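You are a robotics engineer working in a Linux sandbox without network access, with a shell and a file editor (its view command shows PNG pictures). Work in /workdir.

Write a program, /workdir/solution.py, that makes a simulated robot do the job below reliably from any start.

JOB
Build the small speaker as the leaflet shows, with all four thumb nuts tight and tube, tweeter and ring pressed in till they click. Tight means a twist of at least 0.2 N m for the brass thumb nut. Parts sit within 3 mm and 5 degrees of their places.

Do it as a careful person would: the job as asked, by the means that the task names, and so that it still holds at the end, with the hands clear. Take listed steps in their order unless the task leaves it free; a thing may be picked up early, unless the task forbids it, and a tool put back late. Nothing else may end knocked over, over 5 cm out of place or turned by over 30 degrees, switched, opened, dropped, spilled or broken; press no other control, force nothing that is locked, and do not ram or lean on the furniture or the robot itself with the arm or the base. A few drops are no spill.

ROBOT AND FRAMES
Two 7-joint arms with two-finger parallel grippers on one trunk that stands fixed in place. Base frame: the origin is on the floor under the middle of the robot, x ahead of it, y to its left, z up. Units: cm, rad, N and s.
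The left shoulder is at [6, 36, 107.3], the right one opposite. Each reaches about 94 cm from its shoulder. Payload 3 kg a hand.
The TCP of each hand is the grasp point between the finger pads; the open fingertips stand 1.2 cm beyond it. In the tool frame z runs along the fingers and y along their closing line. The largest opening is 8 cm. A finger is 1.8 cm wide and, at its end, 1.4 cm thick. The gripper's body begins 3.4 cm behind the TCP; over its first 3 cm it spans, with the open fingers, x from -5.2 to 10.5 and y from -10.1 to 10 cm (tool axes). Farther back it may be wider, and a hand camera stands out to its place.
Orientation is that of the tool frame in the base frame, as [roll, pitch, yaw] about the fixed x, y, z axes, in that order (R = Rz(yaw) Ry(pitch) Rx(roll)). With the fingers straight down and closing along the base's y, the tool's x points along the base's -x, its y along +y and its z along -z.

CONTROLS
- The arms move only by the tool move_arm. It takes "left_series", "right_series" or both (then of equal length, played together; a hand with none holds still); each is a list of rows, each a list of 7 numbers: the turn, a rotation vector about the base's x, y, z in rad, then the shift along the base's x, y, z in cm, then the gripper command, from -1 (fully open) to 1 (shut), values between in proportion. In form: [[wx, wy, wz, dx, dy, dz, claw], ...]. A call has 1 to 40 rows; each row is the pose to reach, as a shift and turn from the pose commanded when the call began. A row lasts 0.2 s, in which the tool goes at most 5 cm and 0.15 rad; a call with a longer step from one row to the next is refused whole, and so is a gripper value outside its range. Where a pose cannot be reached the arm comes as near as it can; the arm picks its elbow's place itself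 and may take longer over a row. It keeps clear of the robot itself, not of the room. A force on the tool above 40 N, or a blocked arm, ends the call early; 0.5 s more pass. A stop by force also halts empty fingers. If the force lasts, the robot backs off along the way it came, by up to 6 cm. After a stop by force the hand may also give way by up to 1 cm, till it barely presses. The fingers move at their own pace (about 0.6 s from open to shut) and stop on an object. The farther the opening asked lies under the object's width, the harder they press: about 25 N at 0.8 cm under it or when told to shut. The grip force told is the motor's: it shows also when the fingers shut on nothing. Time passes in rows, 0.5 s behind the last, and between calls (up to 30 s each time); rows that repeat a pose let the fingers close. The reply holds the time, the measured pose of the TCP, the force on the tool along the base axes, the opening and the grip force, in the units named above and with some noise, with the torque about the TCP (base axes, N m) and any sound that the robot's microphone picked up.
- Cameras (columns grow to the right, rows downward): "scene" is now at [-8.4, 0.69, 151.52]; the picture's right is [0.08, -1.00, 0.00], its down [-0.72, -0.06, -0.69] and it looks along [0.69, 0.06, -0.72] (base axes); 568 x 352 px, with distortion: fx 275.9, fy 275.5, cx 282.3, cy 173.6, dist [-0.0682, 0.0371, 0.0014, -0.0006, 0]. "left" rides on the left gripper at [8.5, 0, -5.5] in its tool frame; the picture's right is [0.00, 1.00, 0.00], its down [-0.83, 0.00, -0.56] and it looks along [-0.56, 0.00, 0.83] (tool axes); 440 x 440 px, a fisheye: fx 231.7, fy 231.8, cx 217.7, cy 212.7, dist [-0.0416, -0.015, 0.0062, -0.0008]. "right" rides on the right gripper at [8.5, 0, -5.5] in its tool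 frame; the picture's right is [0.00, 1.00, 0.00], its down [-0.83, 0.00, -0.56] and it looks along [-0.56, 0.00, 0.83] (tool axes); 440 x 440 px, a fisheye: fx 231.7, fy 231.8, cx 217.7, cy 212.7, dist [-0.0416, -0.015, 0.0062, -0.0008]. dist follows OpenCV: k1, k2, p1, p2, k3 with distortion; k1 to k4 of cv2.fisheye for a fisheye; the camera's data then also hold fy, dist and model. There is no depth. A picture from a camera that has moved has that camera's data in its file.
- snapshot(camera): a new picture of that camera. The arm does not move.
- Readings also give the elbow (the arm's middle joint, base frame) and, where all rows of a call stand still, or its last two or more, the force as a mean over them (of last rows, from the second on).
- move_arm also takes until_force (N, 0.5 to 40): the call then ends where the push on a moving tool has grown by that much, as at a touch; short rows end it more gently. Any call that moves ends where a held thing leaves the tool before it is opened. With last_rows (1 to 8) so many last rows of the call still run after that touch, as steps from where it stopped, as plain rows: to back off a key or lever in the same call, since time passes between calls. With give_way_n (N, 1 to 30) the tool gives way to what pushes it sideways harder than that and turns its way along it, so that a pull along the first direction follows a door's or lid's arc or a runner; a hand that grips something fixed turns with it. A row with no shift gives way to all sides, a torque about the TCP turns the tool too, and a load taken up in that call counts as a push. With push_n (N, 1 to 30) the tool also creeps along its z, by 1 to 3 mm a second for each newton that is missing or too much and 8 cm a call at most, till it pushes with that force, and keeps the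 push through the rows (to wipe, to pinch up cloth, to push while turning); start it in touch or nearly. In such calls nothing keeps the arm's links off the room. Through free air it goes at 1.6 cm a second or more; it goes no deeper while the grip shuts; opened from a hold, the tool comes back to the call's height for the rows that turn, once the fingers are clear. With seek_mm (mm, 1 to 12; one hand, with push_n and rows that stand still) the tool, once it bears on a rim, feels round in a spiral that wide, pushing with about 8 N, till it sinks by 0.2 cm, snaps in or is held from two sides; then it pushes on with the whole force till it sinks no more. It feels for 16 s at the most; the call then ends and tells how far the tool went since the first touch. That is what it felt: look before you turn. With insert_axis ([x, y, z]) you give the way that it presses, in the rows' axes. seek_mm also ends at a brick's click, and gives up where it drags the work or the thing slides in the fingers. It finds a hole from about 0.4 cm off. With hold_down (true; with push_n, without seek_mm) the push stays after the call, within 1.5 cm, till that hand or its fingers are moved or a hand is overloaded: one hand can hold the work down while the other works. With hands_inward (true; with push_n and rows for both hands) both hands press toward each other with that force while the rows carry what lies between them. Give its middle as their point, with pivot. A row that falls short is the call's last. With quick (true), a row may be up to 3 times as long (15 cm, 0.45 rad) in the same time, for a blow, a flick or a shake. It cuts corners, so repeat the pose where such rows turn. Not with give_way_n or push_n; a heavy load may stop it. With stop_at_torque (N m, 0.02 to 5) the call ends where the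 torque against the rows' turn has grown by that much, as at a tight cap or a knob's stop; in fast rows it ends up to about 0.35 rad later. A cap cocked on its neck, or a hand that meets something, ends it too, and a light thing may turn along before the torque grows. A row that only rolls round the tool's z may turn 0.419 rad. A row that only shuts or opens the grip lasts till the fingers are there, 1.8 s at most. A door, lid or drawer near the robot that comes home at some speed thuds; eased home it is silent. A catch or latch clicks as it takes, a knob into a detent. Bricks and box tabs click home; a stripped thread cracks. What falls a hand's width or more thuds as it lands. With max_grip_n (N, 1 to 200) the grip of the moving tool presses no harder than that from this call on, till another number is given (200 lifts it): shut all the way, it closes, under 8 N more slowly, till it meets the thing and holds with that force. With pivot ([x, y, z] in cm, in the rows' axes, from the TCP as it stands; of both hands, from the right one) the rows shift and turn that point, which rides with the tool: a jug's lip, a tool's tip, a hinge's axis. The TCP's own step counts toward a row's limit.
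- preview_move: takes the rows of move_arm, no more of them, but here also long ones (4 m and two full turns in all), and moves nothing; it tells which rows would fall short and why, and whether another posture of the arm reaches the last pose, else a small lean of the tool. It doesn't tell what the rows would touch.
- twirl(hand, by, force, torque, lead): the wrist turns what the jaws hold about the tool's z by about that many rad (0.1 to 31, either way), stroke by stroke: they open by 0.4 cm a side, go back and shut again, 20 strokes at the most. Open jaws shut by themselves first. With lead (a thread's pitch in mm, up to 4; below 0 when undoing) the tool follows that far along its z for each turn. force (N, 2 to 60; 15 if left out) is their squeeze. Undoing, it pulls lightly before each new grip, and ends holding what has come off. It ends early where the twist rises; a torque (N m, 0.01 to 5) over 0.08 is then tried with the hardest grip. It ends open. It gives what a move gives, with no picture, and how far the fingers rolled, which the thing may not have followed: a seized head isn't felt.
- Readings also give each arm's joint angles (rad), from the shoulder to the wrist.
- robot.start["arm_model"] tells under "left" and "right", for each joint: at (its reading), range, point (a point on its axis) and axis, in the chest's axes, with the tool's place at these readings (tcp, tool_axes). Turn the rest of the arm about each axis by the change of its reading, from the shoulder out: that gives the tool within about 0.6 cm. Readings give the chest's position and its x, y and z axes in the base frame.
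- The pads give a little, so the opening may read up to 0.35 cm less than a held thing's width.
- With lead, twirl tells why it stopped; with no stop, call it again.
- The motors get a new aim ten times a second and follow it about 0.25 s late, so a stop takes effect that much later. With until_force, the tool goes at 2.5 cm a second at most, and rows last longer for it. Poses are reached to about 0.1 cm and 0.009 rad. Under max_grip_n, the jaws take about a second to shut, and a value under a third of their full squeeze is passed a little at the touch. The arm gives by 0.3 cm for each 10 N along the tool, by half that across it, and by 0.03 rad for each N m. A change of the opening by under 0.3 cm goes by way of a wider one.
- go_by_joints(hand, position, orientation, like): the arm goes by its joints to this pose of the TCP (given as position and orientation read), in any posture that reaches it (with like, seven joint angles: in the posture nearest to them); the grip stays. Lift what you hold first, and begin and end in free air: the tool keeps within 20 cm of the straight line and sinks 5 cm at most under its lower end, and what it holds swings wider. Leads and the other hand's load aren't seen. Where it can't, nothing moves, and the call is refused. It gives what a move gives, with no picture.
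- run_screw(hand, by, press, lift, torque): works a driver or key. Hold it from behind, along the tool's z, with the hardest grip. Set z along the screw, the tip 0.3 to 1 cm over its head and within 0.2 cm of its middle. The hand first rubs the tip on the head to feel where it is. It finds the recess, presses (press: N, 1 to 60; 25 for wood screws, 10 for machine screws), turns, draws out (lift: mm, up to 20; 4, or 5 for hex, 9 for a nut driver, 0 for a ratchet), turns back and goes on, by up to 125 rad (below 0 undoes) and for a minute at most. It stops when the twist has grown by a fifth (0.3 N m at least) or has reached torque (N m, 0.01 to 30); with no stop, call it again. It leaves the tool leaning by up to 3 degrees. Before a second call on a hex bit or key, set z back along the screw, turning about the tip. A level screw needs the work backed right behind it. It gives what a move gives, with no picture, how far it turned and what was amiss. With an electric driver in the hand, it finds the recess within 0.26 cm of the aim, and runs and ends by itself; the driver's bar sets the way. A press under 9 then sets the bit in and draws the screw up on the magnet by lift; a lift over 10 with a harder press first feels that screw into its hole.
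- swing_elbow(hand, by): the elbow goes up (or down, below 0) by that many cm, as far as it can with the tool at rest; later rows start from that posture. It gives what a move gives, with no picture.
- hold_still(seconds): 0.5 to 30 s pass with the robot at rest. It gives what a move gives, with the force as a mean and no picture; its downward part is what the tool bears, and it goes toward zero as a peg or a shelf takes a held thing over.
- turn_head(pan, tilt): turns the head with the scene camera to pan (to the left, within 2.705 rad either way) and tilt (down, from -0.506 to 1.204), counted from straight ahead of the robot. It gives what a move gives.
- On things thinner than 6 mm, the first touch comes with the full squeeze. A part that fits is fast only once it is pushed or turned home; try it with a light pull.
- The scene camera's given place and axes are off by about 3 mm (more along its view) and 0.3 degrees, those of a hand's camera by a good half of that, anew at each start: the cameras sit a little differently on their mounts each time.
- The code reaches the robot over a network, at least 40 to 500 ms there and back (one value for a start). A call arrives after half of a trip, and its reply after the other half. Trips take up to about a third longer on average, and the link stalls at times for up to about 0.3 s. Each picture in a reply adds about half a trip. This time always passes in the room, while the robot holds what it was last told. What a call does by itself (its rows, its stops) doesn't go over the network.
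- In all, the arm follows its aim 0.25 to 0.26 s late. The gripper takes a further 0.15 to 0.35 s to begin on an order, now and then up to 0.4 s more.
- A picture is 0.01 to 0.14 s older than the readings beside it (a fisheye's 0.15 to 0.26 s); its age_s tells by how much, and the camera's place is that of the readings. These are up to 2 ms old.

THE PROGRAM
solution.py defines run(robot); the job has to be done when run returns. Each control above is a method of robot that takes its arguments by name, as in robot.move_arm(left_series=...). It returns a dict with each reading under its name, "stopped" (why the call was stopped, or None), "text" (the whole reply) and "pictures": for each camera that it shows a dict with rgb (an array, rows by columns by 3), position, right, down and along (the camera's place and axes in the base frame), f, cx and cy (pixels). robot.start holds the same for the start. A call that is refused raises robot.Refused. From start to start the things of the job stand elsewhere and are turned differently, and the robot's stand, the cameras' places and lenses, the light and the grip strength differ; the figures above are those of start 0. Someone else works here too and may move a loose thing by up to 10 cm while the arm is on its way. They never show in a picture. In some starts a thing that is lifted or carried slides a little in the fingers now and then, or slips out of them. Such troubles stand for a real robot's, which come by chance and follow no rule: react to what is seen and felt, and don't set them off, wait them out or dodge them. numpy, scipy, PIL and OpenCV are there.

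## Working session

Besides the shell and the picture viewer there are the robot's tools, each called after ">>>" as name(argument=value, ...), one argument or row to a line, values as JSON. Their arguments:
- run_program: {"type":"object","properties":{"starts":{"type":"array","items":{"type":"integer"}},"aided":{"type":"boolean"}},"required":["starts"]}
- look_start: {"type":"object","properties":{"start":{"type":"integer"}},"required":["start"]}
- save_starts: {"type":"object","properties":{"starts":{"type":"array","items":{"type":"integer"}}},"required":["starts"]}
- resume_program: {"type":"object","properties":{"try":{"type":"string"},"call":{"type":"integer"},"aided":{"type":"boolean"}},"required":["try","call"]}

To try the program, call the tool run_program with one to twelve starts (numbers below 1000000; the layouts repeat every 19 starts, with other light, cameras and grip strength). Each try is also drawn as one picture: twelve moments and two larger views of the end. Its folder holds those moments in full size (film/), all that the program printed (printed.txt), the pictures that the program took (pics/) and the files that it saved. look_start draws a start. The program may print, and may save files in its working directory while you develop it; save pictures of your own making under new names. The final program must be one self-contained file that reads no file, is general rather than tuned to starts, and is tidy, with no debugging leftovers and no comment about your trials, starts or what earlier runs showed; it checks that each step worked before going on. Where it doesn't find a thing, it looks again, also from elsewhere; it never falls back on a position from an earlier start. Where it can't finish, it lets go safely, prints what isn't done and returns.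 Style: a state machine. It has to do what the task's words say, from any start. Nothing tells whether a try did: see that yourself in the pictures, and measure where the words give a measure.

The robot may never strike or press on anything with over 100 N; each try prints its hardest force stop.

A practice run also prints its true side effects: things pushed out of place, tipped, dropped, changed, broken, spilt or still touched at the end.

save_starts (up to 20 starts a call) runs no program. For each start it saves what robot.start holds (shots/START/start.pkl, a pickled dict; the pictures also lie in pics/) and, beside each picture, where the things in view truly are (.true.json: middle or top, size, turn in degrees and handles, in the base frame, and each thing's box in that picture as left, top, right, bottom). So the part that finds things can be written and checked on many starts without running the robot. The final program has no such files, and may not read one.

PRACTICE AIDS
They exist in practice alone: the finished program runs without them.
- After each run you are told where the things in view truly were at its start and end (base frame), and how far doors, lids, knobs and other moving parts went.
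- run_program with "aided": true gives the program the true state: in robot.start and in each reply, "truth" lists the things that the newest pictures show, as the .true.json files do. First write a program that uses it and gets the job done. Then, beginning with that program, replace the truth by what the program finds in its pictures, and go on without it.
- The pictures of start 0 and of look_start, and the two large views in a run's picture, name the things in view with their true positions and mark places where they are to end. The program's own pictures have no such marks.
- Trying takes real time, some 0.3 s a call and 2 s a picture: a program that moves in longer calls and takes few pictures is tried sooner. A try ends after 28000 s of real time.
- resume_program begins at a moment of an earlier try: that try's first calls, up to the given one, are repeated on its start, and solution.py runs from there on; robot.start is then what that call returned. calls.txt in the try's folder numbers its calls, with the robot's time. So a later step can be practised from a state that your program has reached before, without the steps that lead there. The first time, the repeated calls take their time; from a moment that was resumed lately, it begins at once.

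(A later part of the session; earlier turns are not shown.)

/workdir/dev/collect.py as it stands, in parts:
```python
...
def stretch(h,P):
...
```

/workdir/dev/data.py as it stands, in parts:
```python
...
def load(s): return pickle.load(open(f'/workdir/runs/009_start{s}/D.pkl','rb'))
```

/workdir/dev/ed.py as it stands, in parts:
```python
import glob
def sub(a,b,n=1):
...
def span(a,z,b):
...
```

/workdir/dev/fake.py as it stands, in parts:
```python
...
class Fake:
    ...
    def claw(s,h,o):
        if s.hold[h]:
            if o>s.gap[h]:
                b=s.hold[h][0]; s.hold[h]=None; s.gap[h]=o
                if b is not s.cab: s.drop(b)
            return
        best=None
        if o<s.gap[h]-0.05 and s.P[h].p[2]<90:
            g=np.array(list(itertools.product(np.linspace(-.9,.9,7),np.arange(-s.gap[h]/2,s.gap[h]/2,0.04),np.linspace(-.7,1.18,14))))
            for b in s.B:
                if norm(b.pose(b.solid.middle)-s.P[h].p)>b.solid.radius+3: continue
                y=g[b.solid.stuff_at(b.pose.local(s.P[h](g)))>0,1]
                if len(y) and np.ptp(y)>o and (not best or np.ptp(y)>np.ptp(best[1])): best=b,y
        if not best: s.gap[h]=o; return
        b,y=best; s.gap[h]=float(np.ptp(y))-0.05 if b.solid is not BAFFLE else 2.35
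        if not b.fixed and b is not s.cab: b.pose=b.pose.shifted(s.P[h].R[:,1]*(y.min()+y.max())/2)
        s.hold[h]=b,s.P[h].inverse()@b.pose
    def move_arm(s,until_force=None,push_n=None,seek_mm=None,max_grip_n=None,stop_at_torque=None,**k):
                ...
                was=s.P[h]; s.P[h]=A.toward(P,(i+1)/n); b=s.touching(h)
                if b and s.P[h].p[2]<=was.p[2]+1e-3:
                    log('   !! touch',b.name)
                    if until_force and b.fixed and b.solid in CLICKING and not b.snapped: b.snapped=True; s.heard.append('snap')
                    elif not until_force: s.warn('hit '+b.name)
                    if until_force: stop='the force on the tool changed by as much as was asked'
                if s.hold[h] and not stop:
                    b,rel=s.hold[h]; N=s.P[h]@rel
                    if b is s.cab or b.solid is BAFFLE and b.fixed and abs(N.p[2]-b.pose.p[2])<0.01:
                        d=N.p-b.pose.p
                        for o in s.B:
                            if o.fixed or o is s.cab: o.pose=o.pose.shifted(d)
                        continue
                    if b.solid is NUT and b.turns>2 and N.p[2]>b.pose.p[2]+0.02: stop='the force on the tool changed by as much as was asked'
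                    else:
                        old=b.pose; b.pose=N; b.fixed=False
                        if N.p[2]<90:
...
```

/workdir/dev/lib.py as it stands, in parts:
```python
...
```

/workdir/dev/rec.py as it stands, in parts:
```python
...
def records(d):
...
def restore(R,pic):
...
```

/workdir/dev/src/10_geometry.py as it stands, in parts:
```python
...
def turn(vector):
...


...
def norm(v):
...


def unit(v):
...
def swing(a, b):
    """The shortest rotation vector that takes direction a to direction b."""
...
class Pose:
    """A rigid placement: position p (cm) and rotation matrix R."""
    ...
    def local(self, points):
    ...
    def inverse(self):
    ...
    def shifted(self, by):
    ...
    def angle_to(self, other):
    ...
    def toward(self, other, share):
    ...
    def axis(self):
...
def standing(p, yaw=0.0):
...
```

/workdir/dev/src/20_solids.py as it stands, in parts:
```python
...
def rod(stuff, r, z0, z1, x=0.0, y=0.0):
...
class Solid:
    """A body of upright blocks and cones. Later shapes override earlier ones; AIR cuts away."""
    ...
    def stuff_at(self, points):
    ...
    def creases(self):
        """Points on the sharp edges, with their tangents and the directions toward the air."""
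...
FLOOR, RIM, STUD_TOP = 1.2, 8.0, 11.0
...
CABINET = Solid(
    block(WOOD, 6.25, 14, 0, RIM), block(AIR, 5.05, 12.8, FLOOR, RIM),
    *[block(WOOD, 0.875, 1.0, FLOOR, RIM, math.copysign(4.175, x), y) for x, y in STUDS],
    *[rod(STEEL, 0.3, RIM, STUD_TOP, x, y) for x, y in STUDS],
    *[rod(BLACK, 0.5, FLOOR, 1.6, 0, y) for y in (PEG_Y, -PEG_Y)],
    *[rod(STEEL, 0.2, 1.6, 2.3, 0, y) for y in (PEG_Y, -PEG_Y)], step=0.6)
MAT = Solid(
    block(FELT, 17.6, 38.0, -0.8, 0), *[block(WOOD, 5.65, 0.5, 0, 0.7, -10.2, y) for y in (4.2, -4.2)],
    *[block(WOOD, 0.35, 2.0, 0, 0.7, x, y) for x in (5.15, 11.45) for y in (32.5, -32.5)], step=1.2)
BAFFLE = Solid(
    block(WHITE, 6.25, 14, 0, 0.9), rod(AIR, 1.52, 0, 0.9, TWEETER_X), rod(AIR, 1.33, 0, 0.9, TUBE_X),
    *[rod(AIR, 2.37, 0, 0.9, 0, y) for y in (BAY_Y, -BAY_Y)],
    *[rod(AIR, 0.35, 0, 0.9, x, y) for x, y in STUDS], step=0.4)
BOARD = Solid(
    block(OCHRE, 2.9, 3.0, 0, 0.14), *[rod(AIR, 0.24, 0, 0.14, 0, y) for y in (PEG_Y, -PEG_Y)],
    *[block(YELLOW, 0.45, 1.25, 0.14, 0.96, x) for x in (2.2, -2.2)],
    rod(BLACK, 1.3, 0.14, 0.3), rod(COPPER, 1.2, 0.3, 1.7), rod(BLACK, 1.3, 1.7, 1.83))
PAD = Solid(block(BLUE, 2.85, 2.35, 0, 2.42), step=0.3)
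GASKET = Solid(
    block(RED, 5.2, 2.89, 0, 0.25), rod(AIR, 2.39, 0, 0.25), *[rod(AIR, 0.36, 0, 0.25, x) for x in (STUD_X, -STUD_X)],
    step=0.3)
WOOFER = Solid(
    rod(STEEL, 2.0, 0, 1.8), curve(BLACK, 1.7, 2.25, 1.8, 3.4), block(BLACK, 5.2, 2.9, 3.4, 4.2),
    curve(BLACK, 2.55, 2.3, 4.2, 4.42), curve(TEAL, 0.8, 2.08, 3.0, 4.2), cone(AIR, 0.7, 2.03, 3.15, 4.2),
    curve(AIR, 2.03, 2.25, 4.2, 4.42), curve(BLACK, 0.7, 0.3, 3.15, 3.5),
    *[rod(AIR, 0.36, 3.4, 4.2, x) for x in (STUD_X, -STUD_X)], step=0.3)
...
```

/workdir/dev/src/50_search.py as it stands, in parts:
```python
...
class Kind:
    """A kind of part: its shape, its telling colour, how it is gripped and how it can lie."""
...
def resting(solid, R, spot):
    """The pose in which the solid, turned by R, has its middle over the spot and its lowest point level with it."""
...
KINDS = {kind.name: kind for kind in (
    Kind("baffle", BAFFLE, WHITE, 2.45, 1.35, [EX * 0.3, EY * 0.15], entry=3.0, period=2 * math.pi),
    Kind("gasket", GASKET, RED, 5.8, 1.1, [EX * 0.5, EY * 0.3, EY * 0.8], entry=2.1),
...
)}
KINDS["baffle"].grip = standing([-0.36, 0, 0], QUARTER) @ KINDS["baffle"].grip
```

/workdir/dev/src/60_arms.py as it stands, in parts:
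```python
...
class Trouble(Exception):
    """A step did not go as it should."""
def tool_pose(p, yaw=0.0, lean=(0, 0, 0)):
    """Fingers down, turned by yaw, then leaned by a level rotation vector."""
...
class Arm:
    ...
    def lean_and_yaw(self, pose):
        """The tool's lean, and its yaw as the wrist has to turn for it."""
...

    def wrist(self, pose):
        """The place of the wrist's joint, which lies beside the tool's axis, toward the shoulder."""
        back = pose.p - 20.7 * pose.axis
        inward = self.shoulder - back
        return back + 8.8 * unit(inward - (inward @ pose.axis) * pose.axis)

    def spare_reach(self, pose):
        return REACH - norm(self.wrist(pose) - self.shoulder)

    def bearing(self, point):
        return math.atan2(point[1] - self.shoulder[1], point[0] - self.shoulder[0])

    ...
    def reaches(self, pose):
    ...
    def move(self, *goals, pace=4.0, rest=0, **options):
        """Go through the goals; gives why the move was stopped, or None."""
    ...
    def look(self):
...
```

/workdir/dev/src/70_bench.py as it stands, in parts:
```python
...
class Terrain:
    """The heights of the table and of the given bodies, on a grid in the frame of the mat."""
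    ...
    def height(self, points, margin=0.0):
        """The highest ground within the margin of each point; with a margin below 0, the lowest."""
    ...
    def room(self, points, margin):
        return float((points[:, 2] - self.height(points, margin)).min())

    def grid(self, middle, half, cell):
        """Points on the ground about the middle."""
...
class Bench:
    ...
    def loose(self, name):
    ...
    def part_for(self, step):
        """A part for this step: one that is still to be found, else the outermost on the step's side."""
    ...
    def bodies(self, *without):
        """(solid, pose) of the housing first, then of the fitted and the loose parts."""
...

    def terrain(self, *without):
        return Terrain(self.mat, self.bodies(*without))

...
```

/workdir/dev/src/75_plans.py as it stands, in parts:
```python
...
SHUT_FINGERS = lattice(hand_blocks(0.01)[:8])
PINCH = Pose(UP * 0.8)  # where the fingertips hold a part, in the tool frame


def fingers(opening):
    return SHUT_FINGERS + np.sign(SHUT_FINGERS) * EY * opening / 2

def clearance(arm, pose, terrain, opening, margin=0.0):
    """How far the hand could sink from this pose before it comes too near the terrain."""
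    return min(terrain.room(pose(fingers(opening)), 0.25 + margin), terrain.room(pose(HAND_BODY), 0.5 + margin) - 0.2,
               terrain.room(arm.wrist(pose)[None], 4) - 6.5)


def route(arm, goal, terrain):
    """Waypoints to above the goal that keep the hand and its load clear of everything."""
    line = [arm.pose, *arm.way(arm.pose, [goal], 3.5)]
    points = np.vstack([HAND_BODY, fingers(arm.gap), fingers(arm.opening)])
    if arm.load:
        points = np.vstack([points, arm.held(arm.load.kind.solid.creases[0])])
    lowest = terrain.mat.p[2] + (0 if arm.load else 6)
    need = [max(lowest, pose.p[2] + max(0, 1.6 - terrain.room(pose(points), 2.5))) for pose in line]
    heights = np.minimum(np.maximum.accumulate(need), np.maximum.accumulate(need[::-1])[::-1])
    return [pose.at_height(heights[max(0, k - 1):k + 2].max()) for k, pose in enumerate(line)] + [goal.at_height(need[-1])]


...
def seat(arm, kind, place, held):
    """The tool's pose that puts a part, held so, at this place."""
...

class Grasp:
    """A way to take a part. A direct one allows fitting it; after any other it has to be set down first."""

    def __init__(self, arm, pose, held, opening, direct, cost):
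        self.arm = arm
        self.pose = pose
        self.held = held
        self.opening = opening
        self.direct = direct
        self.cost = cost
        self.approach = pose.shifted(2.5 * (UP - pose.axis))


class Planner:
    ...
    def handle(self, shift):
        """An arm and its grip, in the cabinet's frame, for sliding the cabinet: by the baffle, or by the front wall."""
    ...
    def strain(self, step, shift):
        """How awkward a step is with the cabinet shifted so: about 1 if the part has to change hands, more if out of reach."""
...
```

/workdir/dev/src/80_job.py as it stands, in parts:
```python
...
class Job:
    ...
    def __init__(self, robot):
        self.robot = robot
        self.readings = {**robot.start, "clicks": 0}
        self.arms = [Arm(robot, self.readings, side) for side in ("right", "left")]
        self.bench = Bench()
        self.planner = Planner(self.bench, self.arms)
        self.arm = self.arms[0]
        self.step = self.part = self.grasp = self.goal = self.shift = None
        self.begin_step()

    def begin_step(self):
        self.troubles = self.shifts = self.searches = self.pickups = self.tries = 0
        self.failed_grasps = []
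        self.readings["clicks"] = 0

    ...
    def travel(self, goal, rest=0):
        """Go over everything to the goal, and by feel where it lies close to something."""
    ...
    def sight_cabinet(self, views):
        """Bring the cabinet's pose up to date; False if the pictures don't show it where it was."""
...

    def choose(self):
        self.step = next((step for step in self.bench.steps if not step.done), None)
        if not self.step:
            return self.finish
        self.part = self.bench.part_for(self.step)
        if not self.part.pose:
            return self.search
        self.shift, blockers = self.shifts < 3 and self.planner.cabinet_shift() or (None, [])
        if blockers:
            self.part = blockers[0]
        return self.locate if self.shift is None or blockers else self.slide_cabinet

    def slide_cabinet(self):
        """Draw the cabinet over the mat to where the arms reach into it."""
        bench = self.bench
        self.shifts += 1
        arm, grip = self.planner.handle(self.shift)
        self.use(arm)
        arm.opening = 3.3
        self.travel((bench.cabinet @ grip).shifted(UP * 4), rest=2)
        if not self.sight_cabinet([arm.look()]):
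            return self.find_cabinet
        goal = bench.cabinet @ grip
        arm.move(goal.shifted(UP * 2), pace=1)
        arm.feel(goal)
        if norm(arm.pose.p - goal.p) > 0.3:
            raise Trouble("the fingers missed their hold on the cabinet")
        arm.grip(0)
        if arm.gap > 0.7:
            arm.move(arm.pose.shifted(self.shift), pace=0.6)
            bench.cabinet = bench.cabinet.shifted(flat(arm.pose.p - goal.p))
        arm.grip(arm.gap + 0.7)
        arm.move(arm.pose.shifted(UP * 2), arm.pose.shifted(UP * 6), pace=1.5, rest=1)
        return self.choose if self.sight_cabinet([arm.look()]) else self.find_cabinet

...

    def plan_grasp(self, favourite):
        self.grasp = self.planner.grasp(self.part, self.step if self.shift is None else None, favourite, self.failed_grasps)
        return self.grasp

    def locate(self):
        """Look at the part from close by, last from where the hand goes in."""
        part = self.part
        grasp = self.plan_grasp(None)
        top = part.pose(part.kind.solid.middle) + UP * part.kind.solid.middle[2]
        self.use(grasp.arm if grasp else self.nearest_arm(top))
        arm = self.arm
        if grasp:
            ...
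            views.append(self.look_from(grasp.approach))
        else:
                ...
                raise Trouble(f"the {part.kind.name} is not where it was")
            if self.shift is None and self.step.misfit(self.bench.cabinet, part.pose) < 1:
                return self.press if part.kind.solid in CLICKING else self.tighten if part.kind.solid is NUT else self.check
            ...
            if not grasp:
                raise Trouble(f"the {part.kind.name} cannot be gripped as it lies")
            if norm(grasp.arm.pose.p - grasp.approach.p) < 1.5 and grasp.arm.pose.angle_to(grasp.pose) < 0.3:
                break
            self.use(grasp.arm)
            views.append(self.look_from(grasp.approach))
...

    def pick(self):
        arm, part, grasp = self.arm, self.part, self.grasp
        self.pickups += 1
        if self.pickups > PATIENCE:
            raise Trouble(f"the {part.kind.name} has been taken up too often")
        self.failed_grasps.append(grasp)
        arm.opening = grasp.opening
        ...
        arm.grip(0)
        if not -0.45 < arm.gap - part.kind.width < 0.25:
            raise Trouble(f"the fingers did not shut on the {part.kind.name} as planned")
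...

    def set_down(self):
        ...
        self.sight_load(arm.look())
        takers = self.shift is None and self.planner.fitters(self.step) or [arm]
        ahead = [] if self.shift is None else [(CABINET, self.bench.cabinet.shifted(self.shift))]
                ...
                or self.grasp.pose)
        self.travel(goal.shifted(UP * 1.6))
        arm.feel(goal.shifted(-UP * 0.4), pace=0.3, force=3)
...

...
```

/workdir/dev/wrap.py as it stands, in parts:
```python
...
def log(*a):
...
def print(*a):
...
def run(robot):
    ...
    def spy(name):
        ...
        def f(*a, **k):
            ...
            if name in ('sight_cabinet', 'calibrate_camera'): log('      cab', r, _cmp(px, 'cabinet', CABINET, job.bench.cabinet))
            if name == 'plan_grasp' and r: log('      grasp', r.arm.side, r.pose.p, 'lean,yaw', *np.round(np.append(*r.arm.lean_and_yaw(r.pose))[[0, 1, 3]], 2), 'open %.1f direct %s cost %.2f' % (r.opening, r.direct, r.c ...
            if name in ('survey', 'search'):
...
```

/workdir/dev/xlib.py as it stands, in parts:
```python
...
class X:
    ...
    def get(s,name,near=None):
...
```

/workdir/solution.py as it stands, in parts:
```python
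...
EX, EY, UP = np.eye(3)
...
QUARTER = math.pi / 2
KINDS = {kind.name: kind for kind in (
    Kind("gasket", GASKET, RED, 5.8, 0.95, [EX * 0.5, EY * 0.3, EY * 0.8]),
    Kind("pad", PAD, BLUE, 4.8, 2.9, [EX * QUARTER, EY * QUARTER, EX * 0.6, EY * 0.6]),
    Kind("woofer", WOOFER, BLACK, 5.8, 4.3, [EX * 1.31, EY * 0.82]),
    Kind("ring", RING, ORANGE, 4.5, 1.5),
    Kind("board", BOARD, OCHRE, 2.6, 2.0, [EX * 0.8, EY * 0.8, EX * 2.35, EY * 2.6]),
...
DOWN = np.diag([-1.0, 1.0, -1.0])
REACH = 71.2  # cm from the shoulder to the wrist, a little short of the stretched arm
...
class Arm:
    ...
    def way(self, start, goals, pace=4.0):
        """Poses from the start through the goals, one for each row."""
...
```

```bash
cd /workdir/dev; export OMP_NUM_THREADS=1 OPENBLAS_NUM_THREADS=1; cp -r src /tmp/src_v1; python - <<'E'
from ed import *
# --- kinds
sub('Kind("baffle", BAFFLE, WHITE, 2.45, 1.35,','Kind("baffle", BAFFLE, WHITE, 2.05, 1.35,')
sub('standing([-0.36, 0, 0], QUARTER) @ KINDS','standing([-5.24, 0, 0], QUARTER) @ KINDS')
# --- arms: vectorised over shifts
span('    def wrist(self, pose):','    def bearing(','''    def wrist(self, pose):
        """The place of the wrist's joint, which lies beside the tool's axis, toward the shoulder."""
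        back = pose.p - 20.7 * pose.axis
        return back + 8.8 * unit((self.shoulder - back) @ (np.eye(3) - np.outer(pose.axis, pose.axis)))

    def spare_reach(self, pose):
        return REACH - np.linalg.norm(self.wrist(pose) - self.shoulder, axis=-1)

''')
sub('return float((points[:, 2] - self.height(points, margin)).min())','return (points[..., 2] - self.height(points, margin)).min(-1)')
span('def clearance(','def route(','''def clearance(arm, pose, terrain, opening, margin=0.0, shifts=0.0):
    """How far the hand could sink from this pose, or from each shift of it, before it comes too near the terrain."""
    return np.minimum.reduce([terrain.room(pose(fingers(opening)) + shifts, 0.25 + margin),
                              terrain.room(pose(HAND_BODY) + shifts, 0.5 + margin) - 0.2,
                              terrain.room(arm.wrist(pose)[None] + shifts, 4) - 6.5])


''')
span('class Grasp:',None,'''def strain(arm, pose):
    """The cost of working at this pose: it grows as the arm comes to full stretch."""
    spare = arm.spare_reach(pose)
    return np.where(spare > 0, 2 * np.clip(1 - spare / 1.5, 0, 1) ** 2, np.inf)


class Grasp:
    """A way to take a part. A direct one allows fitting it; after any other it is set down for the taker.

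    Before it can be used, its blockers have to be moved and the cabinet slid by its shift."""

    def __init__(self, arm, part, pose, held, width, square, cost):
        self.arm = self.taker = arm
        self.part = part
        self.pose = pose
        self.approach = pose.shifted(2.5 * (UP - pose.axis))
        self.held = held
        self.width = width
        self.opening = min(8.0, width + (1.1 if part.kind.solid is BAFFLE else 1.8))
        self.square = square
        self.cost = cost
        self.direct = False
        self.blockers = []
        self.shift = np.zeros(3)

    @property
    def ready(self):
        return not self.blockers and not self.shift.any()

    def like(self, other):
        return self.arm is other.arm and self.pose.angle_to(other.pose) < 0.25 and norm(self.pose.p - other.pose.p) < 2

    def clear_of(self, terrain, margin=0.0, shifts=0.0):
        least = -0.2 if self.part.kind.solid is GASKET else 0.05
        return np.all([clearance(self.arm, self.pose.toward(self.approach, share), terrain, self.opening, margin, shifts)
                       > least for share in ((0,) if self.pose.axis[2] < -0.99 else (0, 0.4, 1))], axis=0)


class Stands:
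    """The shifts by which the cabinet can be slid, the first being none, with their costs and the parts in their way."""

    def __init__(self, bench, arms, handles):
        shifts = np.array([(0, 0, 0), *itertools.product(np.arange(-8, 5.1, 0.5), range(-12, 13), [0])])
        ways = np.linspace(0.25, 1, 4)[:, None, None] * shifts[:, None, None]
        aground = [part for part in bench.parts if part.pose and not bench.carries(part)]
        movable = [part for part in aground if part.kind.solid not in (BAFFLE, GASKET)]
        fixed = Terrain(bench.mat, [(part.kind.solid, part.pose) for part in aground if part not in movable])
        rim = bench.cabinet(CABINET.creases[0][CABINET.creases[0][:, 2] < 0.01] + ways)
        free = (abs(fixed.height(rim, 0.25) - bench.mat.p[2]) < 0.3).all((1, 2))
        free &= np.any([arm.spare_reach((bench.cabinet @ grip).shifted(shifts @ bench.cabinet.R.T)) > 0.2
                        for arm, grip, _ in handles], axis=0) & (np.linalg.norm(shifts, axis=1) > 0.9)
        free[0] = True
        self.shifts = shifts[free] @ bench.cabinet.R.T
        self.costs = 0.03 * abs(shifts[free, 1]) + 0.04 * shifts[free, 0]
        for k, step in enumerate([step for step in bench.steps if not step.done][1:6]):
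            place = bench.cabinet @ step.place @ step.kind.grip
            source = (bench.part_for(step).pose or place).p
            arm = min(arms, key=lambda arm: norm(source - arm.shoulder))
            self.costs += 0.3 * 0.8 ** k * np.minimum(strain(arm, place.shifted(self.shifts)), 1)
        self.costs += SLIDE_COST - self.costs.min()
        self.costs[0] = 0
        self.blocked = {}
        for part in movable:
            points = part.kind.solid.creases[0]
            points = bench.cabinet.local(part.pose(points[::len(points) // 80 + 1]))
            self.blocked[part] = (abs(points - ways[free])[..., :2] < CABINET.high[:2] + 0.5).all(3).any((1, 2))
            self.blocked[part][0] = False

    def costs_with(self, prices):
        """The costs, with those of moving the parts in the way; some parts have their own prices."""
        return self.costs + sum(np.where(blocked, prices.get(part, MOVE_COST), 0) for part, blocked in self.blocked.items())


class Planner:
    """Chooses grasps, free spots and the cabinet's stand from what is known of the bench."""

    def __init__(self, bench, arms):
        self.bench = bench
        self.arms = arms

    def handles(self):
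        """(arm, grip in the cabinet's frame, opening) for each hold by which the cabinet can be slid now."""
        bench = self.bench
        holds = [(standing([-5.65, 0, RIM], QUARTER) @ Pose(R=DOWN), 3.3)]
        if bench.closed:
            solid = BAFFLE if bench.loose("tube") else WOOFER
            holds = [(step.place @ step.kind.grip, step.kind.width + 1.1) for step in bench.steps if step.kind.solid is solid]
        holds = [(arm, grip @ standing([0, 0, 0], spin), opening)
                 for arm, (grip, opening), spin in itertools.product(self.arms, holds, (0, math.pi))]
        return [(arm, grip, opening) for arm, grip, opening in holds if arm.reaches(bench.cabinet @ grip)]

    def candidates(self, arm, part):
        """The grasps of the part that the arm reaches, at the cost of their own awkwardness."""
        kind, base = part.kind, part.pose
        if kind.round:
            base = tool_pose(base.p, math.atan2(base.axis[1], base.axis[0]), swing(UP, base.axis + 1e-4 * EX)) @ Pose(R=DOWN)
        spins = range(0, 16, 1 if kind.round or kind.solid is BOARD else 4 if kind.solid is PAD else 8)
        skews = (0,) if len(spins) == 16 else (0, 0.08, -0.08, 0.16, -0.16)
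        for spin, pitch, skew in itertools.product(spins, np.radians(np.arange(-135, 136, 7.5)), skews):
            hold = kind.grip @ PINCH @ Pose(R=turn(UP * spin * math.pi / 8) @ turn(EY * pitch) @ turn(EX * skew)) @ PINCH.inverse()
            pose = base @ hold
            if pose.axis[2] < -0.6 and arm.reaches(pose):
                lean, yaw = arm.lean_and_yaw(pose)
                crosswise = spin % 8 > 0 and not kind.round
                square = not (pitch or skew or crosswise)
                cost = (MOVE_COST * (not square) + norm(lean) ** 2 + pitch ** 2 + 3 * max(0, pitch - 0.45, -pitch - 0.8)
                        + 12 * abs(skew) + 0.08 * abs(yaw - arm.bearing(pose.p)) + 0.3 * max(0, 1 - arm.spare_reach(pose))
                        + 0.004 * abs(pose.p[1] - arm.shoulder[1]))
                yield Grasp(arm, part, pose, hold.inverse(), kind.width + (crosswise and kind.solid is PAD), square, cost)

    def grasp(self, part, step, favourite, refused, pinned):
        """The best grasp of the part, for this step or just to move it; None if there is none.

        It is by choice like the favourite and unlike the refused ones, and the pinned parts stay where they are."""
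        bench, kind = self.bench, part.kind
        whole, bare, housing = bench.terrain(part), Terrain(bench.mat, []), bench.terrain(*bench.parts)
        near = {other: Terrain(bench.mat, [(other.kind.solid, other.pose)]) for other in bench.parts
                if other.pose and 0 < norm(other.pose.p - part.pose.p) < 13 + other.kind.solid.radius}
        stands = Stands(bench, self.arms, [] if bench.carries(part) else self.handles())
        before = stands.costs_with(dict.fromkeys([part, *pinned], np.inf))
        onward = dict.fromkeys(self.arms, 0)
        if step:
            place = (bench.cabinet @ step.place @ kind.grip).shifted(stands.shifts)
            onward = {arm: (stands.costs_with({part: 0}) + strain(arm, place)).min() for arm in self.arms}
        shared = bool(self.free_spots(kind, whole, *self.arms))
        grasps = [grasp for arm in self.arms for grasp in self.candidates(arm, part)]
        for grasp in grasps:
            grasp.cost += 2 * sum(map(grasp.like, refused)) - 0.2 * bool(favourite and grasp.like(favourite))
        best, least = None, np.inf
        for grasp in sorted(grasps, key=lambda grasp: grasp.cost):
            if grasp.cost >= least:
                break
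            if not grasp.clear_of(whole):
                grasp.opening = grasp.width + 0.85
            hand = grasp.held.local(np.vstack([HAND_BODY, fingers(grasp.opening)]))
            if not grasp.clear_of(bare) or not grasp.square and kind.solid.stuff_at(hand).any():
                continue
            grasp.blockers = [other for other, terrain in near.items() if not grasp.clear_of(terrain)]
            grasp.cost += sum(np.inf if other in pinned else MOVE_COST + 0.7 for other in grasp.blockers)
            grasp.cost += 0.25 * sum(not grasp.clear_of(whole, margin) for margin in (0.5, 1.5))
            if grasp.cost >= least:
                continue
            clear = grasp.clear_of(housing, 0.5, -stands.shifts[:, None])
            clear[0] = grasp.clear_of(housing)
            grasp.taker = min(self.arms, key=lambda arm: onward[arm] + (arm is not grasp.arm)) if shared else grasp.arm
            later = min(20, onward[grasp.taker] + (grasp.taker is not grasp.arm)) + MOVE_COST * grasp.square
            now = np.full(len(clear), np.inf)
            if step and grasp.square:
                now = strain(grasp.arm, seat(grasp.arm, kind, bench.cabinet @ step.place, grasp.held).shifted(stands.shifts))
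            costs = np.where(clear, grasp.cost + before + np.minimum(now, later), np.inf)
            k = costs.argmin()
            if costs[k] < least:
                best, least = grasp, costs[k]
                grasp.cost, grasp.shift, grasp.direct = least, stands.shifts[k], now[k] < later
                grasp.blockers += [other for other, blocked in stands.blocked.items() if blocked[k]]
        return best

    def free_spots(self, kind, terrain, arm, taker):
        """(cost, point) for the spots on the mat where the arm can leave such a part for the taker; cheapest first."""
        level = self.bench.mat.p[2]
        size = norm(kind.solid.high[:2]) / (1.4 if kind.round else 1)
        spots = terrain.grid(self.bench.mat.p, MAT.high[:2], 1.5).reshape(-1, 3)
        grips = Pose(spots + kind.grip.p, DOWN)
        spare = np.minimum(arm.spare_reach(grips), taker.spare_reach(grips))
        free = (terrain.height(spots, size + 1.5) < level + 0.1) & (terrain.height(spots, -size - 0.5) > level - 0.1)
        costs = (0.3 * sum(terrain.height(spots, -size - margin) < level - 0.1 for margin in (2, 5)) + 0.3 * (spare < 3)
                 + 0.25 * sum(terrain.height(spots, size + m) > level + h for m, h in ((3.5, 0.5), (6, 3), (9, 6))))
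        return [(costs[k], spots[k]) for k in np.argsort(costs) if free[k] and spare[k] > 1]

    def set_down_pose(self, arm, taker, waiting):
        """The tool's pose that stands the load, as upright as may be, out of the way of the waiting grasps."""
        bench, kind = self.bench, arm.load.kind
        terrain = Terrain(bench.mat, bench.bodies() + [(ELBOW_ROOM, Pose(grasp.part.pose.p)) for grasp in waiting]
                          + [(CABINET, bench.cabinet.shifted(grasp.shift)) for grasp in waiting])
        spots = sorted(((cost + 0.02 * norm(spot - arm.pose.p), spot) for cost, spot in self.free_spots(kind, terrain, arm, taker)),
                       key=lambda option: option[0])
        slant = swing(-UP, arm.held.axis)
        options = []
        for (cost, spot), spin, tilt in itertools.product(
                spots[:12] + spots[12::8], np.arange(0, 6.2, math.pi / 6), np.arange(0, norm(slant) + 0.01, 0.12)):
            R = turn(UP * spin) @ (turn(-unit(slant) * tilt) @ arm.held.R).T
            pose = resting(kind.solid, R @ arm.held.R, spot) @ arm.held.inverse()
            if pose.axis[2] < -0.65 and arm.reaches(pose):
                options.append((cost + 3 * tilt + 0.08 * abs(arm.lean_and_yaw(pose)[1] - arm.bearing(spot)), pose))
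        return next((pose for _, pose in sorted(options, key=lambda option: option[0])
                     if clearance(arm, pose, terrain, arm.gap + 1.5, 0.75) > -0.2 * (kind.solid is GASKET)
                     and terrain.room(pose(HAND_BODY), 1.25) > 0.6), None)


''')
sub('''PINCH = Pose(UP * 0.8)  # where the fingertips hold a part, in the tool frame
''','''PINCH = Pose(UP * 0.8)  # where the fingertips hold a part, in the tool frame
ELBOW_ROOM = Solid(rod(WHITE, 5.5, 0, 2))  # kept free about a part that is to be taken next
SLIDE_COST, MOVE_COST = 1.0, 3.0  # of sliding the cabinet, and of setting a part down elsewhere
''')
sub('''    def terrain(self, *without):''','''    def carries(self, part):
        """Whether the part lies in or on the cabinet."""
        return (abs(self.cabinet.local(part.pose(part.kind.solid.middle))) < CABINET.high)[:2].all()

    def terrain(self, *without):''')
# --- job
sub('self.step = self.part = self.grasp = self.goal = self.shift = None','self.step = self.part = self.grasp = self.goal = None')
sub('''        self.troubles = self.shifts = self.searches = self.pickups = self.tries = 0
        self.failed_grasps = []''','''        self.troubles = self.rounds = self.searches = self.tries = 0
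        self.failed_grasps = []
        self.waiting = []''')
span('    def choose(self):','        if not self.sight_cabinet([arm.look()]):','''    def plan_grasp(self, favourite=None):
        self.grasp = self.planner.grasp(self.part, None if self.waiting else self.step, favourite, self.failed_grasps,
                                        [grasp.part for grasp in self.waiting])
        return self.grasp

    def choose(self):
        """Go for the part of the next step, or for what has to be moved out of its way."""
        self.step = next((step for step in self.bench.steps if not step.done), None)
        self.rounds += 1
        if not self.step or self.rounds > 2 * PATIENCE:
            return self.finish
        self.part = self.bench.part_for(self.step)
        if not self.part.pose:
            return self.search
        self.waiting = []
        while self.plan_grasp() and self.grasp.blockers:
            self.waiting.append(self.grasp)
            self.part = self.grasp.blockers[0]
        return self.slide_cabinet if self.grasp and not self.grasp.ready else self.locate

    def slide_cabinet(self):
        """Draw the cabinet over the mat, into reach or out of the hand's way."""
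        bench, shift = self.bench, self.grasp.shift
        arm, grip, opening = max(self.planner.handles(), key=lambda handle: min(
            handle[0].spare_reach((bench.cabinet @ handle[1]).shifted(by)) for by in (0, shift)))
        self.use(arm)
        arm.opening = opening
        self.travel((bench.cabinet @ grip).shifted(UP * 4), rest=2)
''')
sub('arm.move(arm.pose.shifted(self.shift), pace=0.6)','arm.move(arm.pose.shifted(shift), pace=0.6)')
span('    def plan_grasp(self, favourite):','    def locate(','')
sub('''        part = self.part
        grasp = self.plan_grasp(None)
''','''        part, grasp = self.part, self.grasp
''')
sub('if self.shift is None and self.step.misfit','if not self.waiting and self.step.misfit')
sub('''cannot be gripped as it lies")
''','''cannot be gripped as it lies")
            if not grasp.ready:
                return self.choose
''')
sub('''        self.pickups += 1
        if self.pickups > PATIENCE:
            raise Trouble(f"the {part.kind.name} has been taken up too often")
''','')
sub('arm.gap - part.kind.width < 0.25','arm.gap - grasp.width < 0.25')
span('        takers = self.shift is None','        self.travel(goal.shifted(UP * 1.6))','''        goal = (self.planner.set_down_pose(arm, self.grasp.taker, self.waiting) or self.planner.set_down_pose(arm, arm, [])
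                or self.grasp.pose)
''')
E
sed -i "s/            if name == 'choose' and job.shift.*//; s/% (r.opening, r.direct, r.cost))/% (r.opening, r.direct, r.cost), job.part.kind.name, *([] if r.ready else ['SHIFT', r.shift, 'BLOCK', [b.kind.name for b in r.blockers]]))/" wrap.py
cat > fakes.sh <<'E'
#!/bin/bash
# fakes.sh "starts" [opts]
export OMP_NUM_THREADS=1 OPENBLAS_NUM_THREADS=1; cd /workdir/dev; S=$1; shift
echo $S | tr ' ' '\n' | xargs -P2 -I{} sh -c "timeout 700 python fake.py {} $* > /tmp/fake/out{}.txt 2>&1"
for i in $S; do tail -n +2 /tmp/fake/out$i.txt | uniq -c | cut -c6-130 | sed 's/^ 1 //' | tr '\n' ';'; echo " slides $(grep -c '== slide' /tmp/fake/$i/log.txt) setdowns $(grep -A3 '== set_down' /tmp/fake/$i/log.txt | grep -o 'load [a-z]*' | cut -c6- | tr '\n' ' ')"; done
E
chmod +x fakes.sh; time ./fakes.sh "0 1 2 3 6 7"
```

```text
11 baffle: the fingers did not shut on the baffle as planned;Not done: baffle, right gasket, left gasket, left woofer, right woofer, right front nut, right rear nut, left front nut, l;t 374 calls 201 pics 53 cpu 68 mem 223;0 warn ['load hit'] loose ['speaker baffle', 'fibre gasket', 'small woofer', 'fibre gasket', 'small woofer', 'brass thumb ; slides 0 setdowns 
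 3 baffle: the fingers did not shut on the baffle as planned; 8 baffle: the hand met something on its way;Not done: baffle, right gasket, left gasket, left woofer, right woofer, right front nut, right rear nut, left front nut, l;t 341 calls 188 pics 46 cpu 67 mem 220;1 warn ['load hit', 'hit speaker baffle'] loose ['speaker baffle', 'fibre gasket', 'small woofer', 'fibre gasket', 'small ; slides 2 setdowns board 
 3 baffle: the fingers did not shut on the baffle as planned; 8 baffle: the hand met something on its way;Not done: baffle, right gasket, left gasket, left woofer, right woofer, right front nut, right rear nut, left front nut, l;t 347 calls 192 pics 46 cpu 59 mem 219;2 warn ['load hit'] loose ['speaker baffle', 'fibre gasket', 'small woofer', 'fibre gasket', 'small woofer', 'brass thumb ; slides 3 setdowns pad 
 3 baffle: the fingers did not shut on the baffle as planned;baffle: the baffle is not where it was; 7 baffle: the fingers did not shut on the baffle as planned;Not done: baffle, right gasket, left gasket, left woofer, right woofer, right front nut, right rear nut, left front nut, l;t 425 calls 227 pics 60 cpu 73 mem 221;3 warn ['load hit', 'hit speaker baffle'] loose ['speaker baffle', 'fibre gasket', 'small woofer', 'fibre gasket', 'small ; slides 1 setdowns board 
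10 baffle: the fingers did not shut on the baffle as planned;baffle: the baffle is not where it was;Not done: baffle, right gasket, left gasket, left woofer, right woofer, right front nut, right rear nut, left front nut, l;t 433 calls 235 pics 60 cpu 74 mem 218;6 warn ['load hit', 'hit speaker baffle'] loose ['speaker baffle', 'fibre gasket', 'small woofer', 'fibre gasket', 'small ; slides 2 setdowns woofer 
11 baffle: the fingers did not shut on the baffle as planned;Not done: baffle, right gasket, left gasket, left woofer, right woofer, right front nut, right rear nut, left front nut, l;t 366 calls 200 pics 53 cpu 65 mem 219;7 warn ['load hit'] loose ['speaker baffle', 'fibre gasket', 'small woofer', 'fibre gasket', 'small woofer', 'brass thumb ; slides 0 setdowns 
real	3m27.893s
user	6m36.523s
sys	0m9.355s
```

```bash
cd /workdir/dev; export OMP_NUM_THREADS=1 OPENBLAS_NUM_THREADS=1; sed -i 's/is not BAFFLE else 2.35/is not BAFFLE else 1.95/; s/if not b.fixed and b is not s.cab: b.pose/if not b.fixed and b is not s.cab and b.solid is not BAFFLE: b.pose/; s/if b is s.cab or b.solid is BAFFLE and b.fixed/if b is s.cab or b.solid in (BAFFLE,WOOFER) and b.fixed/' fake.py
python - <<'E'
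from rec import *
import cProfile,pstats
R=records('/tmp/fake/3'); j=restore(R,20); j.waiting=[]
for n in ('board','nut','woofer'):
    j.step=[s for s in j.bench.steps if s.kind.name==n][0]; j.part=j.bench.part_for(j.step); t=time.time(); j.plan_grasp(); print(n,time.time()-t)
cProfile.run('j.plan_grasp()','/tmp/p'); pstats.Stats('/tmp/p').sort_stats('cumtime').print_stats(14)
E
```

```text
board 0.9626924991607666
nut 0.6069939136505127
woofer 0.8274233341217041
Tue Dec 22 20:02:24 2026    /tmp/p

         72345 function calls in 0.863 seconds

   Ordered by: cumulative time
   List reduced from 177 to 14 due to restriction <14>

   ncalls  tottime  percall  cumtime  percall filename:lineno(function)
        1    0.000    0.000    0.863    0.863 {built-in method builtins.exec}
        1    0.000    0.000    0.863    0.863 <string>:1(<module>)
        1    0.000    0.000    0.863    0.863 SRC:1556(plan_grasp)
        1    0.001    0.001    0.863    0.863 SRC:1271(grasp)
       63    0.005    0.000    0.493    0.008 SRC:918(height)
        1    0.000    0.000    0.393    0.393 SRC:1318(free_spots)
      119    0.000    0.000    0.346    0.003 {built-in method builtins.sum}
       29    0.332    0.011    0.332    0.011 {dilate}
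        4    0.000    0.000    0.242    0.060 SRC:1327(<genexpr>)
        7    0.011    0.002    0.240    0.034 SRC:900(__init__)
       29    0.131    0.005    0.211    0.007 SRC:153(cast)
        3    0.120    0.040    0.120    0.040 {erode}
       18    0.000    0.000    0.102    0.006 SRC:1193(clear_of)
       18    0.009    0.000    0.101    0.006 SRC:1120(clearance)
```

```bash
cd /workdir/dev; python - <<'E'
from ed import *
sub('shared = bool(self.free_spots(kind, whole, *self.arms))','shared = min(onward.values()) + 1 < max(onward.values()) and self.free_spots(kind, whole, *self.arms)')
E
time ./fakes.sh "0 1 2 3 6 7 5 12"
```

```text
The speaker is built.;t 1029 calls 499 pics 102 cpu 86 mem 218;0 warn [] loose []; slides 3 setdowns woofer nut nut tube 
The speaker is built.;t 1134 calls 550 pics 114 cpu 113 mem 221;1 warn ['reach'] loose []; slides 5 setdowns board gasket woofer woofer nut tube 
Not done: left woofer, right woofer, right front nut, right rear nut, left front nut, left rear nut, tube, tweeter, ring;t 739 calls 466 pics 111 cpu 128 mem 220;2 warn [] loose ['small woofer', 'small woofer', 'brass thumb nut', 'brass thumb nut', 'brass thumb nut', 'brass thumb nut; slides 4 setdowns pad woofer woofer woofer woofer woofer woofer woofer woofer woofer woofer woofer woofer woofer woofer woofer woofer woofer woofer woofer 
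The speaker is built.;t 1025 calls 493 pics 100 cpu 80 mem 220;3 warn [] loose []; slides 6 setdowns board woofer 
The speaker is built.;t 1054 calls 510 pics 104 cpu 99 mem 219;6 warn [] loose []; slides 6 setdowns woofer woofer tweeter 
The speaker is built.;t 912 calls 428 pics 85 cpu 66 mem 219;7 warn ['reach'] loose []; slides 1 setdowns woofer 
The speaker is built.;t 1008 calls 483 pics 97 cpu 82 mem 220;5 warn [] loose []; slides 4 setdowns board woofer tube 
The speaker is built.;t 1028 calls 499 pics 101 cpu 81 mem 220;12 warn [] loose []; slides 5 setdowns pad woofer woofer 
real	6m19.422s
user	11m59.235s
sys	0m16.627s
```

```bash
cd /tmp/fake; grep -v '^   [0-9]' 2/log.txt | awk '/choose .left gasket/{f=1} f' | grep -v 'cab True\|load\|sight' | head -24 | cut -c1-170; grep -B3 -m2 'beyond' 1/log.txt 7/log.txt | cut -c1-200;  grep  'SHIFT\|direct False' 0/log.txt 3/log.txt 7/log.txt| cut -c1-170
```

```text
== choose [left gasket] t335 cpu43
      grasp left [82.95 28.8  78.44] lean,yaw -0.0 -0.0 0.06 open 6.6 direct True cost 4.60 woofer SHIFT [-1.01 -5.    0.  ] BLOCK ['woofer']
      grasp right [ 82.83 -14.33  78.41] lean,yaw 0.15 -0.14 -0.04 open 6.6 direct False cost 6.69 woofer SHIFT [-1.  3.  0.] BLOCK []
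== slide_cabinet [left woofer] t335 cpu46
== choose [left woofer] t349 cpu47
      grasp left [82.95 28.8  78.44] lean,yaw -0.0 -0.0 0.06 open 6.6 direct True cost 4.68 woofer SHIFT [-0.01 -8.    0.  ] BLOCK ['woofer']
      grasp right [ 82.94 -14.34  78.41] lean,yaw 0.16 -0.01 -0.05 open 7.6 direct False cost 5.21 woofer
== locate [left woofer] t349 cpu49
      grasp right [ 82.98 -14.33  78.36] lean,yaw 0.16 -0.01 -0.05 open 7.6 direct False cost 5.02 woofer
== pick [left woofer] t363 cpu51
== set_down [left woofer] t369 cpu51
== choose [left woofer] t376 cpu53
      grasp left [82.95 28.8  78.44] lean,yaw -0.0 -0.0 0.06 open 6.6 direct True cost 4.68 woofer SHIFT [-0.01 -8.    0.  ] BLOCK ['woofer']
      grasp right [ 78.61 -15.86  78.31] lean,yaw 0.2 -0.34 0.52 open 7.6 direct False cost 3.66 woofer
== locate [left woofer] t376 cpu55
      grasp right [ 78.62 -15.86  78.31] lean,yaw 0.2 -0.34 0.52 open 7.6 direct False cost 3.46 woofer
== pick [left woofer] t383 cpu56
== set_down [left woofer] t389 cpu56
== choose [left woofer] t396 cpu58
      grasp left [82.95 28.8  78.44] lean,yaw -0.0 -0.0 0.06 open 6.6 direct True cost 4.68 woofer SHIFT [-0.01 -8.    0.  ] BLOCK ['woofer']
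      grasp right [ 78.89 -15.72  78.37] lean,yaw -0.0 0.0 1.05 open 7.6 direct False cost 3.14 woofer
== locate [left woofer] t396 cpu59
      grasp right [ 78.87 -15.72  78.37] lean,yaw -0.0 -0.0 1.05 open 7.6 direct False cost 2.94 woofer
== pick [left woofer] t403 cpu60
1/log.txt-   370 pic 84 left
1/log.txt-      sight True nut [72.66 23.64 74.23] yaw-60 tilt38.6 ERR [ 0.01 -0.   -0.06] tilt 40 dyaw -8
1/log.txt-      grasp left [73.2  22.73 75.56] lean,yaw 0.58 0.35 -1.03 open 4.2 direct True cost 0.81 nut
1/log.txt:   !! beyond reach -0.36588731144088626 [74.   21.39 80.22]
1/log.txt:   !! beyond reach -0.3859273807047572 [74.   21.39 80.01]
--
7/log.txt-   128 t222 move_ r[16][  0.     0.    -0.   -32.51 -28.8   17.08  -1.  ] -> [ 42. -40. 108.] F[0 0 0] T0.00 gap8.00/0 j7 0.67   
7/log.txt-   129 t226 move_ l[18][  0.    -0.    -1.92  27.86 -20.68 -22.74  -1.  ] -> [69.87 19.33 85.25] F[0 0 0] T0.00 gap8.00/0 j7 0.88   
7/log.txt-   130 pic 40 left
7/log.txt:   !! beyond reach -0.4645631815682947 [72.43 21.8  82.98]
7/log.txt:   !! beyond reach -0.4739779273954383 [72.43 21.8  82.77]
0/log.txt:      grasp left [77.96 28.8  78.42] lean,yaw -0.01 -0.0 0.06 open 6.6 direct True cost 4.66 woofer SHIFT [-5.51 -3.99  0.  ] BLOCK ['woofer']
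0/log.txt:      grasp right [ 77.94 -14.34  78.42] lean,yaw 0.15 -0.01 -0.05 open 7.6 direct False cost 5.31 woofer
0/log.txt:      grasp right [ 77.98 -14.33  78.36] lean,yaw 0.16 -0.01 -0.05 open 7.6 direct False cost 5.11 woofer
0/log.txt:      grasp left [77.96 28.8  78.42] lean,yaw -0.01 -0.0 0.06 open 6.6 direct True cost 1.66 woofer SHIFT [-5.51 -3.99  0.  ] BLOCK []
0/log.txt:      grasp right [ 67.88 -18.7   78.37] lean,yaw -0.0 -0.0 0.52 open 6.6 direct True cost 1.71 woofer SHIFT [0.01 4.   0.  ] BLOCK []
0/log.txt:      grasp right [ 67.75 -32.41  74.61] lean,yaw 0.39 -0.06 1.42 open 4.2 direct False cost 3.68 nut
0/log.txt:      grasp right [ 67.74 -32.41  74.61] lean,yaw 0.39 -0.06 1.42 open 4.2 direct False cost 3.48 nut
0/log.txt:      grasp left [86.95 35.3  78.81] lean,yaw -0.01 -0.15 -0.04 open 5.4 direct False cost 3.05 tube
0/log.txt:      grasp left [87.   35.31 78.81] lean,yaw -0.02 -0.13 -0.17 open 5.4 direct False cost 2.85 tube
0/log.txt:      grasp right [ 57.93 -33.78  75.94] lean,yaw -0.04 -0.05 0.2 open 6.4 direct True cost 1.03 tweeter SHIFT [-0. -3. -0.] BLOCK []
3/log.txt:      grasp left [86.68 43.44 75.09] lean,yaw 0.23 -0.13 1.07 open 4.4 direct False cost 4.69 board
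3/log.txt:      grasp left [86.7  43.41 75.14] lean,yaw 0.23 -0.12 1.07 open 4.4 direct False cost 4.51 board
3/log.txt:      grasp left [62.39 30.3  75.97] lean,yaw 0.0 0.0 -0.0 open 4.4 direct True cost 1.34 board SHIFT [-4.5  2.   0. ] BLOCK []
3/log.txt:      grasp right [ 82.54 -30.18  75.54] lean,yaw -0.0 -0.0 0.0 open 6.6 direct True cost 4.23 gasket SHIFT [0. 0. 0.] BLOCK ['woofer']
3/log.txt:      grasp right [ 83.95 -22.1   78.42] lean,yaw -0.02 -0.13 -0.14 open 7.6 direct False cost 3.37 woofer
3/log.txt:      grasp right [ 83.99 -22.08  78.37] lean,yaw -0.02 -0.13 -0.14 open 7.6 direct False cost 3.17 woofer
3/log.txt:      grasp left [73.67 22.8  78.42] lean,yaw 0.0 0.0 0.05 open 6.6 direct True cost 1.71 woofer SHIFT [-1. -7.  0.] BLOCK []
3/log.txt:      grasp right [ 68.39 -22.21  78.37] lean,yaw -0.0 0.0 -0.0 open 6.6 direct True cost 1.84 woofer SHIFT [ 0.01  6.   -0.  ] BLOCK []
3/log.txt:      grasp right [ 55.37 -22.26  74.9 ] lean,yaw 0.02 -0.2 0.08 open 4.2 direct False cost 5.01 nut
3/log.txt:      grasp right [ 54.98 -22.28  74.87] lean,yaw -0.02 -0.73 3.11 open 4.2 direct True cost 2.31 nut SHIFT [-0. -8. -0.] BLOCK []
3/log.txt:      grasp right [ 54.98 -22.28  74.87] lean,yaw -0.02 -0.73 3.11 open 4.2 direct True cost 2.31 nut SHIFT [-0. -8. -0.] BLOCK []
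3/log.txt:      grasp left [56.96 21.34 75.43] lean,yaw -0.04 0.21 -0.19 open 3.3 direct True cost 1.67 nut SHIFT [-0.  6.  0.] BLOCK []
3/log.txt:      grasp right [ 68.75 -35.6   76.83] lean,yaw 0.01 -0.01 -0.0 open 6.4 direct True cost 1.00 tweeter SHIFT [ 0. -7. -0.] BLOCK []
7/log.txt:      grasp left [72.52 29.82 75.55] lean,yaw -0.0 -0.0 -0.0 open 6.6 direct True cost 4.23 gasket SHIFT [0. 0. 0.] BLOCK ['woofer']
7/log.txt:      grasp left [71.   21.34 78.27] lean,yaw -0.2 0.61 -2.82 open 7.6 direct False cost 4.75 woofer
7/log.txt:      grasp left [71.06 21.35 78.22] lean,yaw -0.2 0.62 -2.83 open 7.6 direct False cost 4.63 woofer
7/log.txt:      grasp left [64.39 19.29 78.37] lean,yaw -0.0 0.0 -0.0 open 6.6 direct True cost 1.93 woofer SHIFT [ 3.  0. -0.] BLOCK []
7/log.txt:      grasp right [ 45.2  -29.39  74.66] lean,yaw 0.0 0.13 -0.04 open 4.2 direct False cost 3.58 nut
```

```bash
cd /workdir/dev; python - <<'E'
from ed import *
sub('range(-12, 13), [0])])','np.arange(-12, 12.1, 0.5), [0])])')
sub('grasp.clear_of(housing, 0.5, -stands','grasp.clear_of(housing, 0.25, -stands')
sub('CABINET.high[:2] + 0.5).all(3)','CABINET.high[:2] + 0.3).all(3)')
sub('if not grasp.clear_of(bare) or not grasp.square and kind.solid.stuff_at(hand).any():','''if not (grasp.clear_of(bare) and grasp.arm.reaches(grasp.approach)
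                    and (grasp.square or not kind.solid.stuff_at(hand).any())):''')
span('        size = norm(kind.solid.high[:2])','        spots = terrain.grid','        size = kind.solid.high[1]\n')
sub('''(terrain.height(spots, size + 1.5) < level + 0.1) & (terrain.height(spots, -size - 0.5) > level - 0.1)''','''(terrain.height(spots, size + 1.5) < level + 0.1) & (terrain.height(spots, -3.25) > level - 0.1)''')
sub('''sum(terrain.height(spots, -size - margin) < level - 0.1 for margin in (2, 5))''','''sum(terrain.height(spots, -margin) < level - 0.1 for margin in (4.5, 6.5))''')
span('        return next((pose for _, pose in sorted(options',None,'''        outline = arm.held(kind.solid.creases[0])
        return next((pose for margin in (1.25, 0.5) for _, pose in sorted(options, key=lambda option: option[0])
                     if terrain.room(pose(outline), margin + 0.5) > -0.1
                     and clearance(arm, pose, terrain, arm.gap + 1.5, margin) > -0.2 * (kind.solid is GASKET)
                     and terrain.room(pose(HAND_BODY), 0.5 + margin) > 0.6), None)


''')
sub('spots[:12] + spots[12::8]','spots[:25] + spots[25::4]')
E
grep -v '^   [0-9]' /tmp/fake/1/log.txt | grep -B14 'tilt38.6' | cut -c1-170; time ./fakes.sh "2 4 13 14 16 10"
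```

```text
== tighten [right rear nut] t684 cpu77
== check [right rear nut] t701 cpu77
      cab True cabinet [ 75.97 -10.67  73.78] yaw0 tilt0.1 ERR [-0.02  0.03 -0.02] tilt 0 dyaw 0
== choose [right rear nut] t704 cpu78
      grasp left [74.25 32.03 74.73] lean,yaw -0.09 0.0 1.56 open 4.2 direct False cost 8.18 nut
== locate [left front nut] t704 cpu78
      sight True nut [74.17 30.98 74.21] yaw-79 tilt91.0 ERR [-0.02 -0.03 -0.  ] tilt 90 dyaw -79
      grasp left [74.18 32.1  74.96] lean,yaw -0.28 0.0 1.56 open 4.2 direct False cost 6.51 nut
== pick [left front nut] t717 cpu79
== set_down [left front nut] t723 cpu80
      load nut [74.21 30.98 76.21] yaw-93 tilt91.0 ERR [-0.01 -0.03 -0.01] tilt 90 dyaw 87 held [ 0.87 -0.03  1.03] [-0.97  0.   -0.26]
== choose [left front nut] t733 cpu82
      grasp left [73.08 22.94 75.76] lean,yaw 0.28 0.16 -1.05 open 4.2 direct False cost 3.38 nut
== locate [left front nut] t733 cpu82
      sight True nut [72.66 23.64 74.23] yaw-60 tilt38.6 ERR [ 0.01 -0.   -0.06] tilt 40 dyaw -8
Not done: right woofer, right front nut, right rear nut, left front nut, left rear nut, tube, tweeter, ring;t 764 calls 475 pics 117 cpu 152 mem 218;2 warn [] loose ['small woofer', 'brass thumb nut', 'brass thumb nut', 'brass thumb nut', 'brass thumb nut', 'dome tweeter; slides 5 setdowns pad woofer woofer woofer woofer woofer woofer woofer woofer woofer woofer woofer woofer woofer woofer woofer woofer woofer woofer woofer 
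The speaker is built.;t 968 calls 464 pics 94 cpu 76 mem 221;4 warn [] loose []; slides 3 setdowns nut nut 
The speaker is built.;t 1025 calls 499 pics 102 cpu 90 mem 219;13 warn [] loose []; slides 3 setdowns nut nut nut tube tweeter 
The speaker is built.;t 956 calls 448 pics 91 cpu 75 mem 221;14 warn [] loose []; slides 3 setdowns tube 
The speaker is built.;t 930 calls 444 pics 89 cpu 73 mem 220;16 warn [] loose []; slides 3 setdowns nut 
The speaker is built.;t 920 calls 434 pics 86 cpu 68 mem 220;10 warn [] loose []; slides 3 setdowns 
real	5m15.689s
user	8m35.816s
sys	0m17.743s
```

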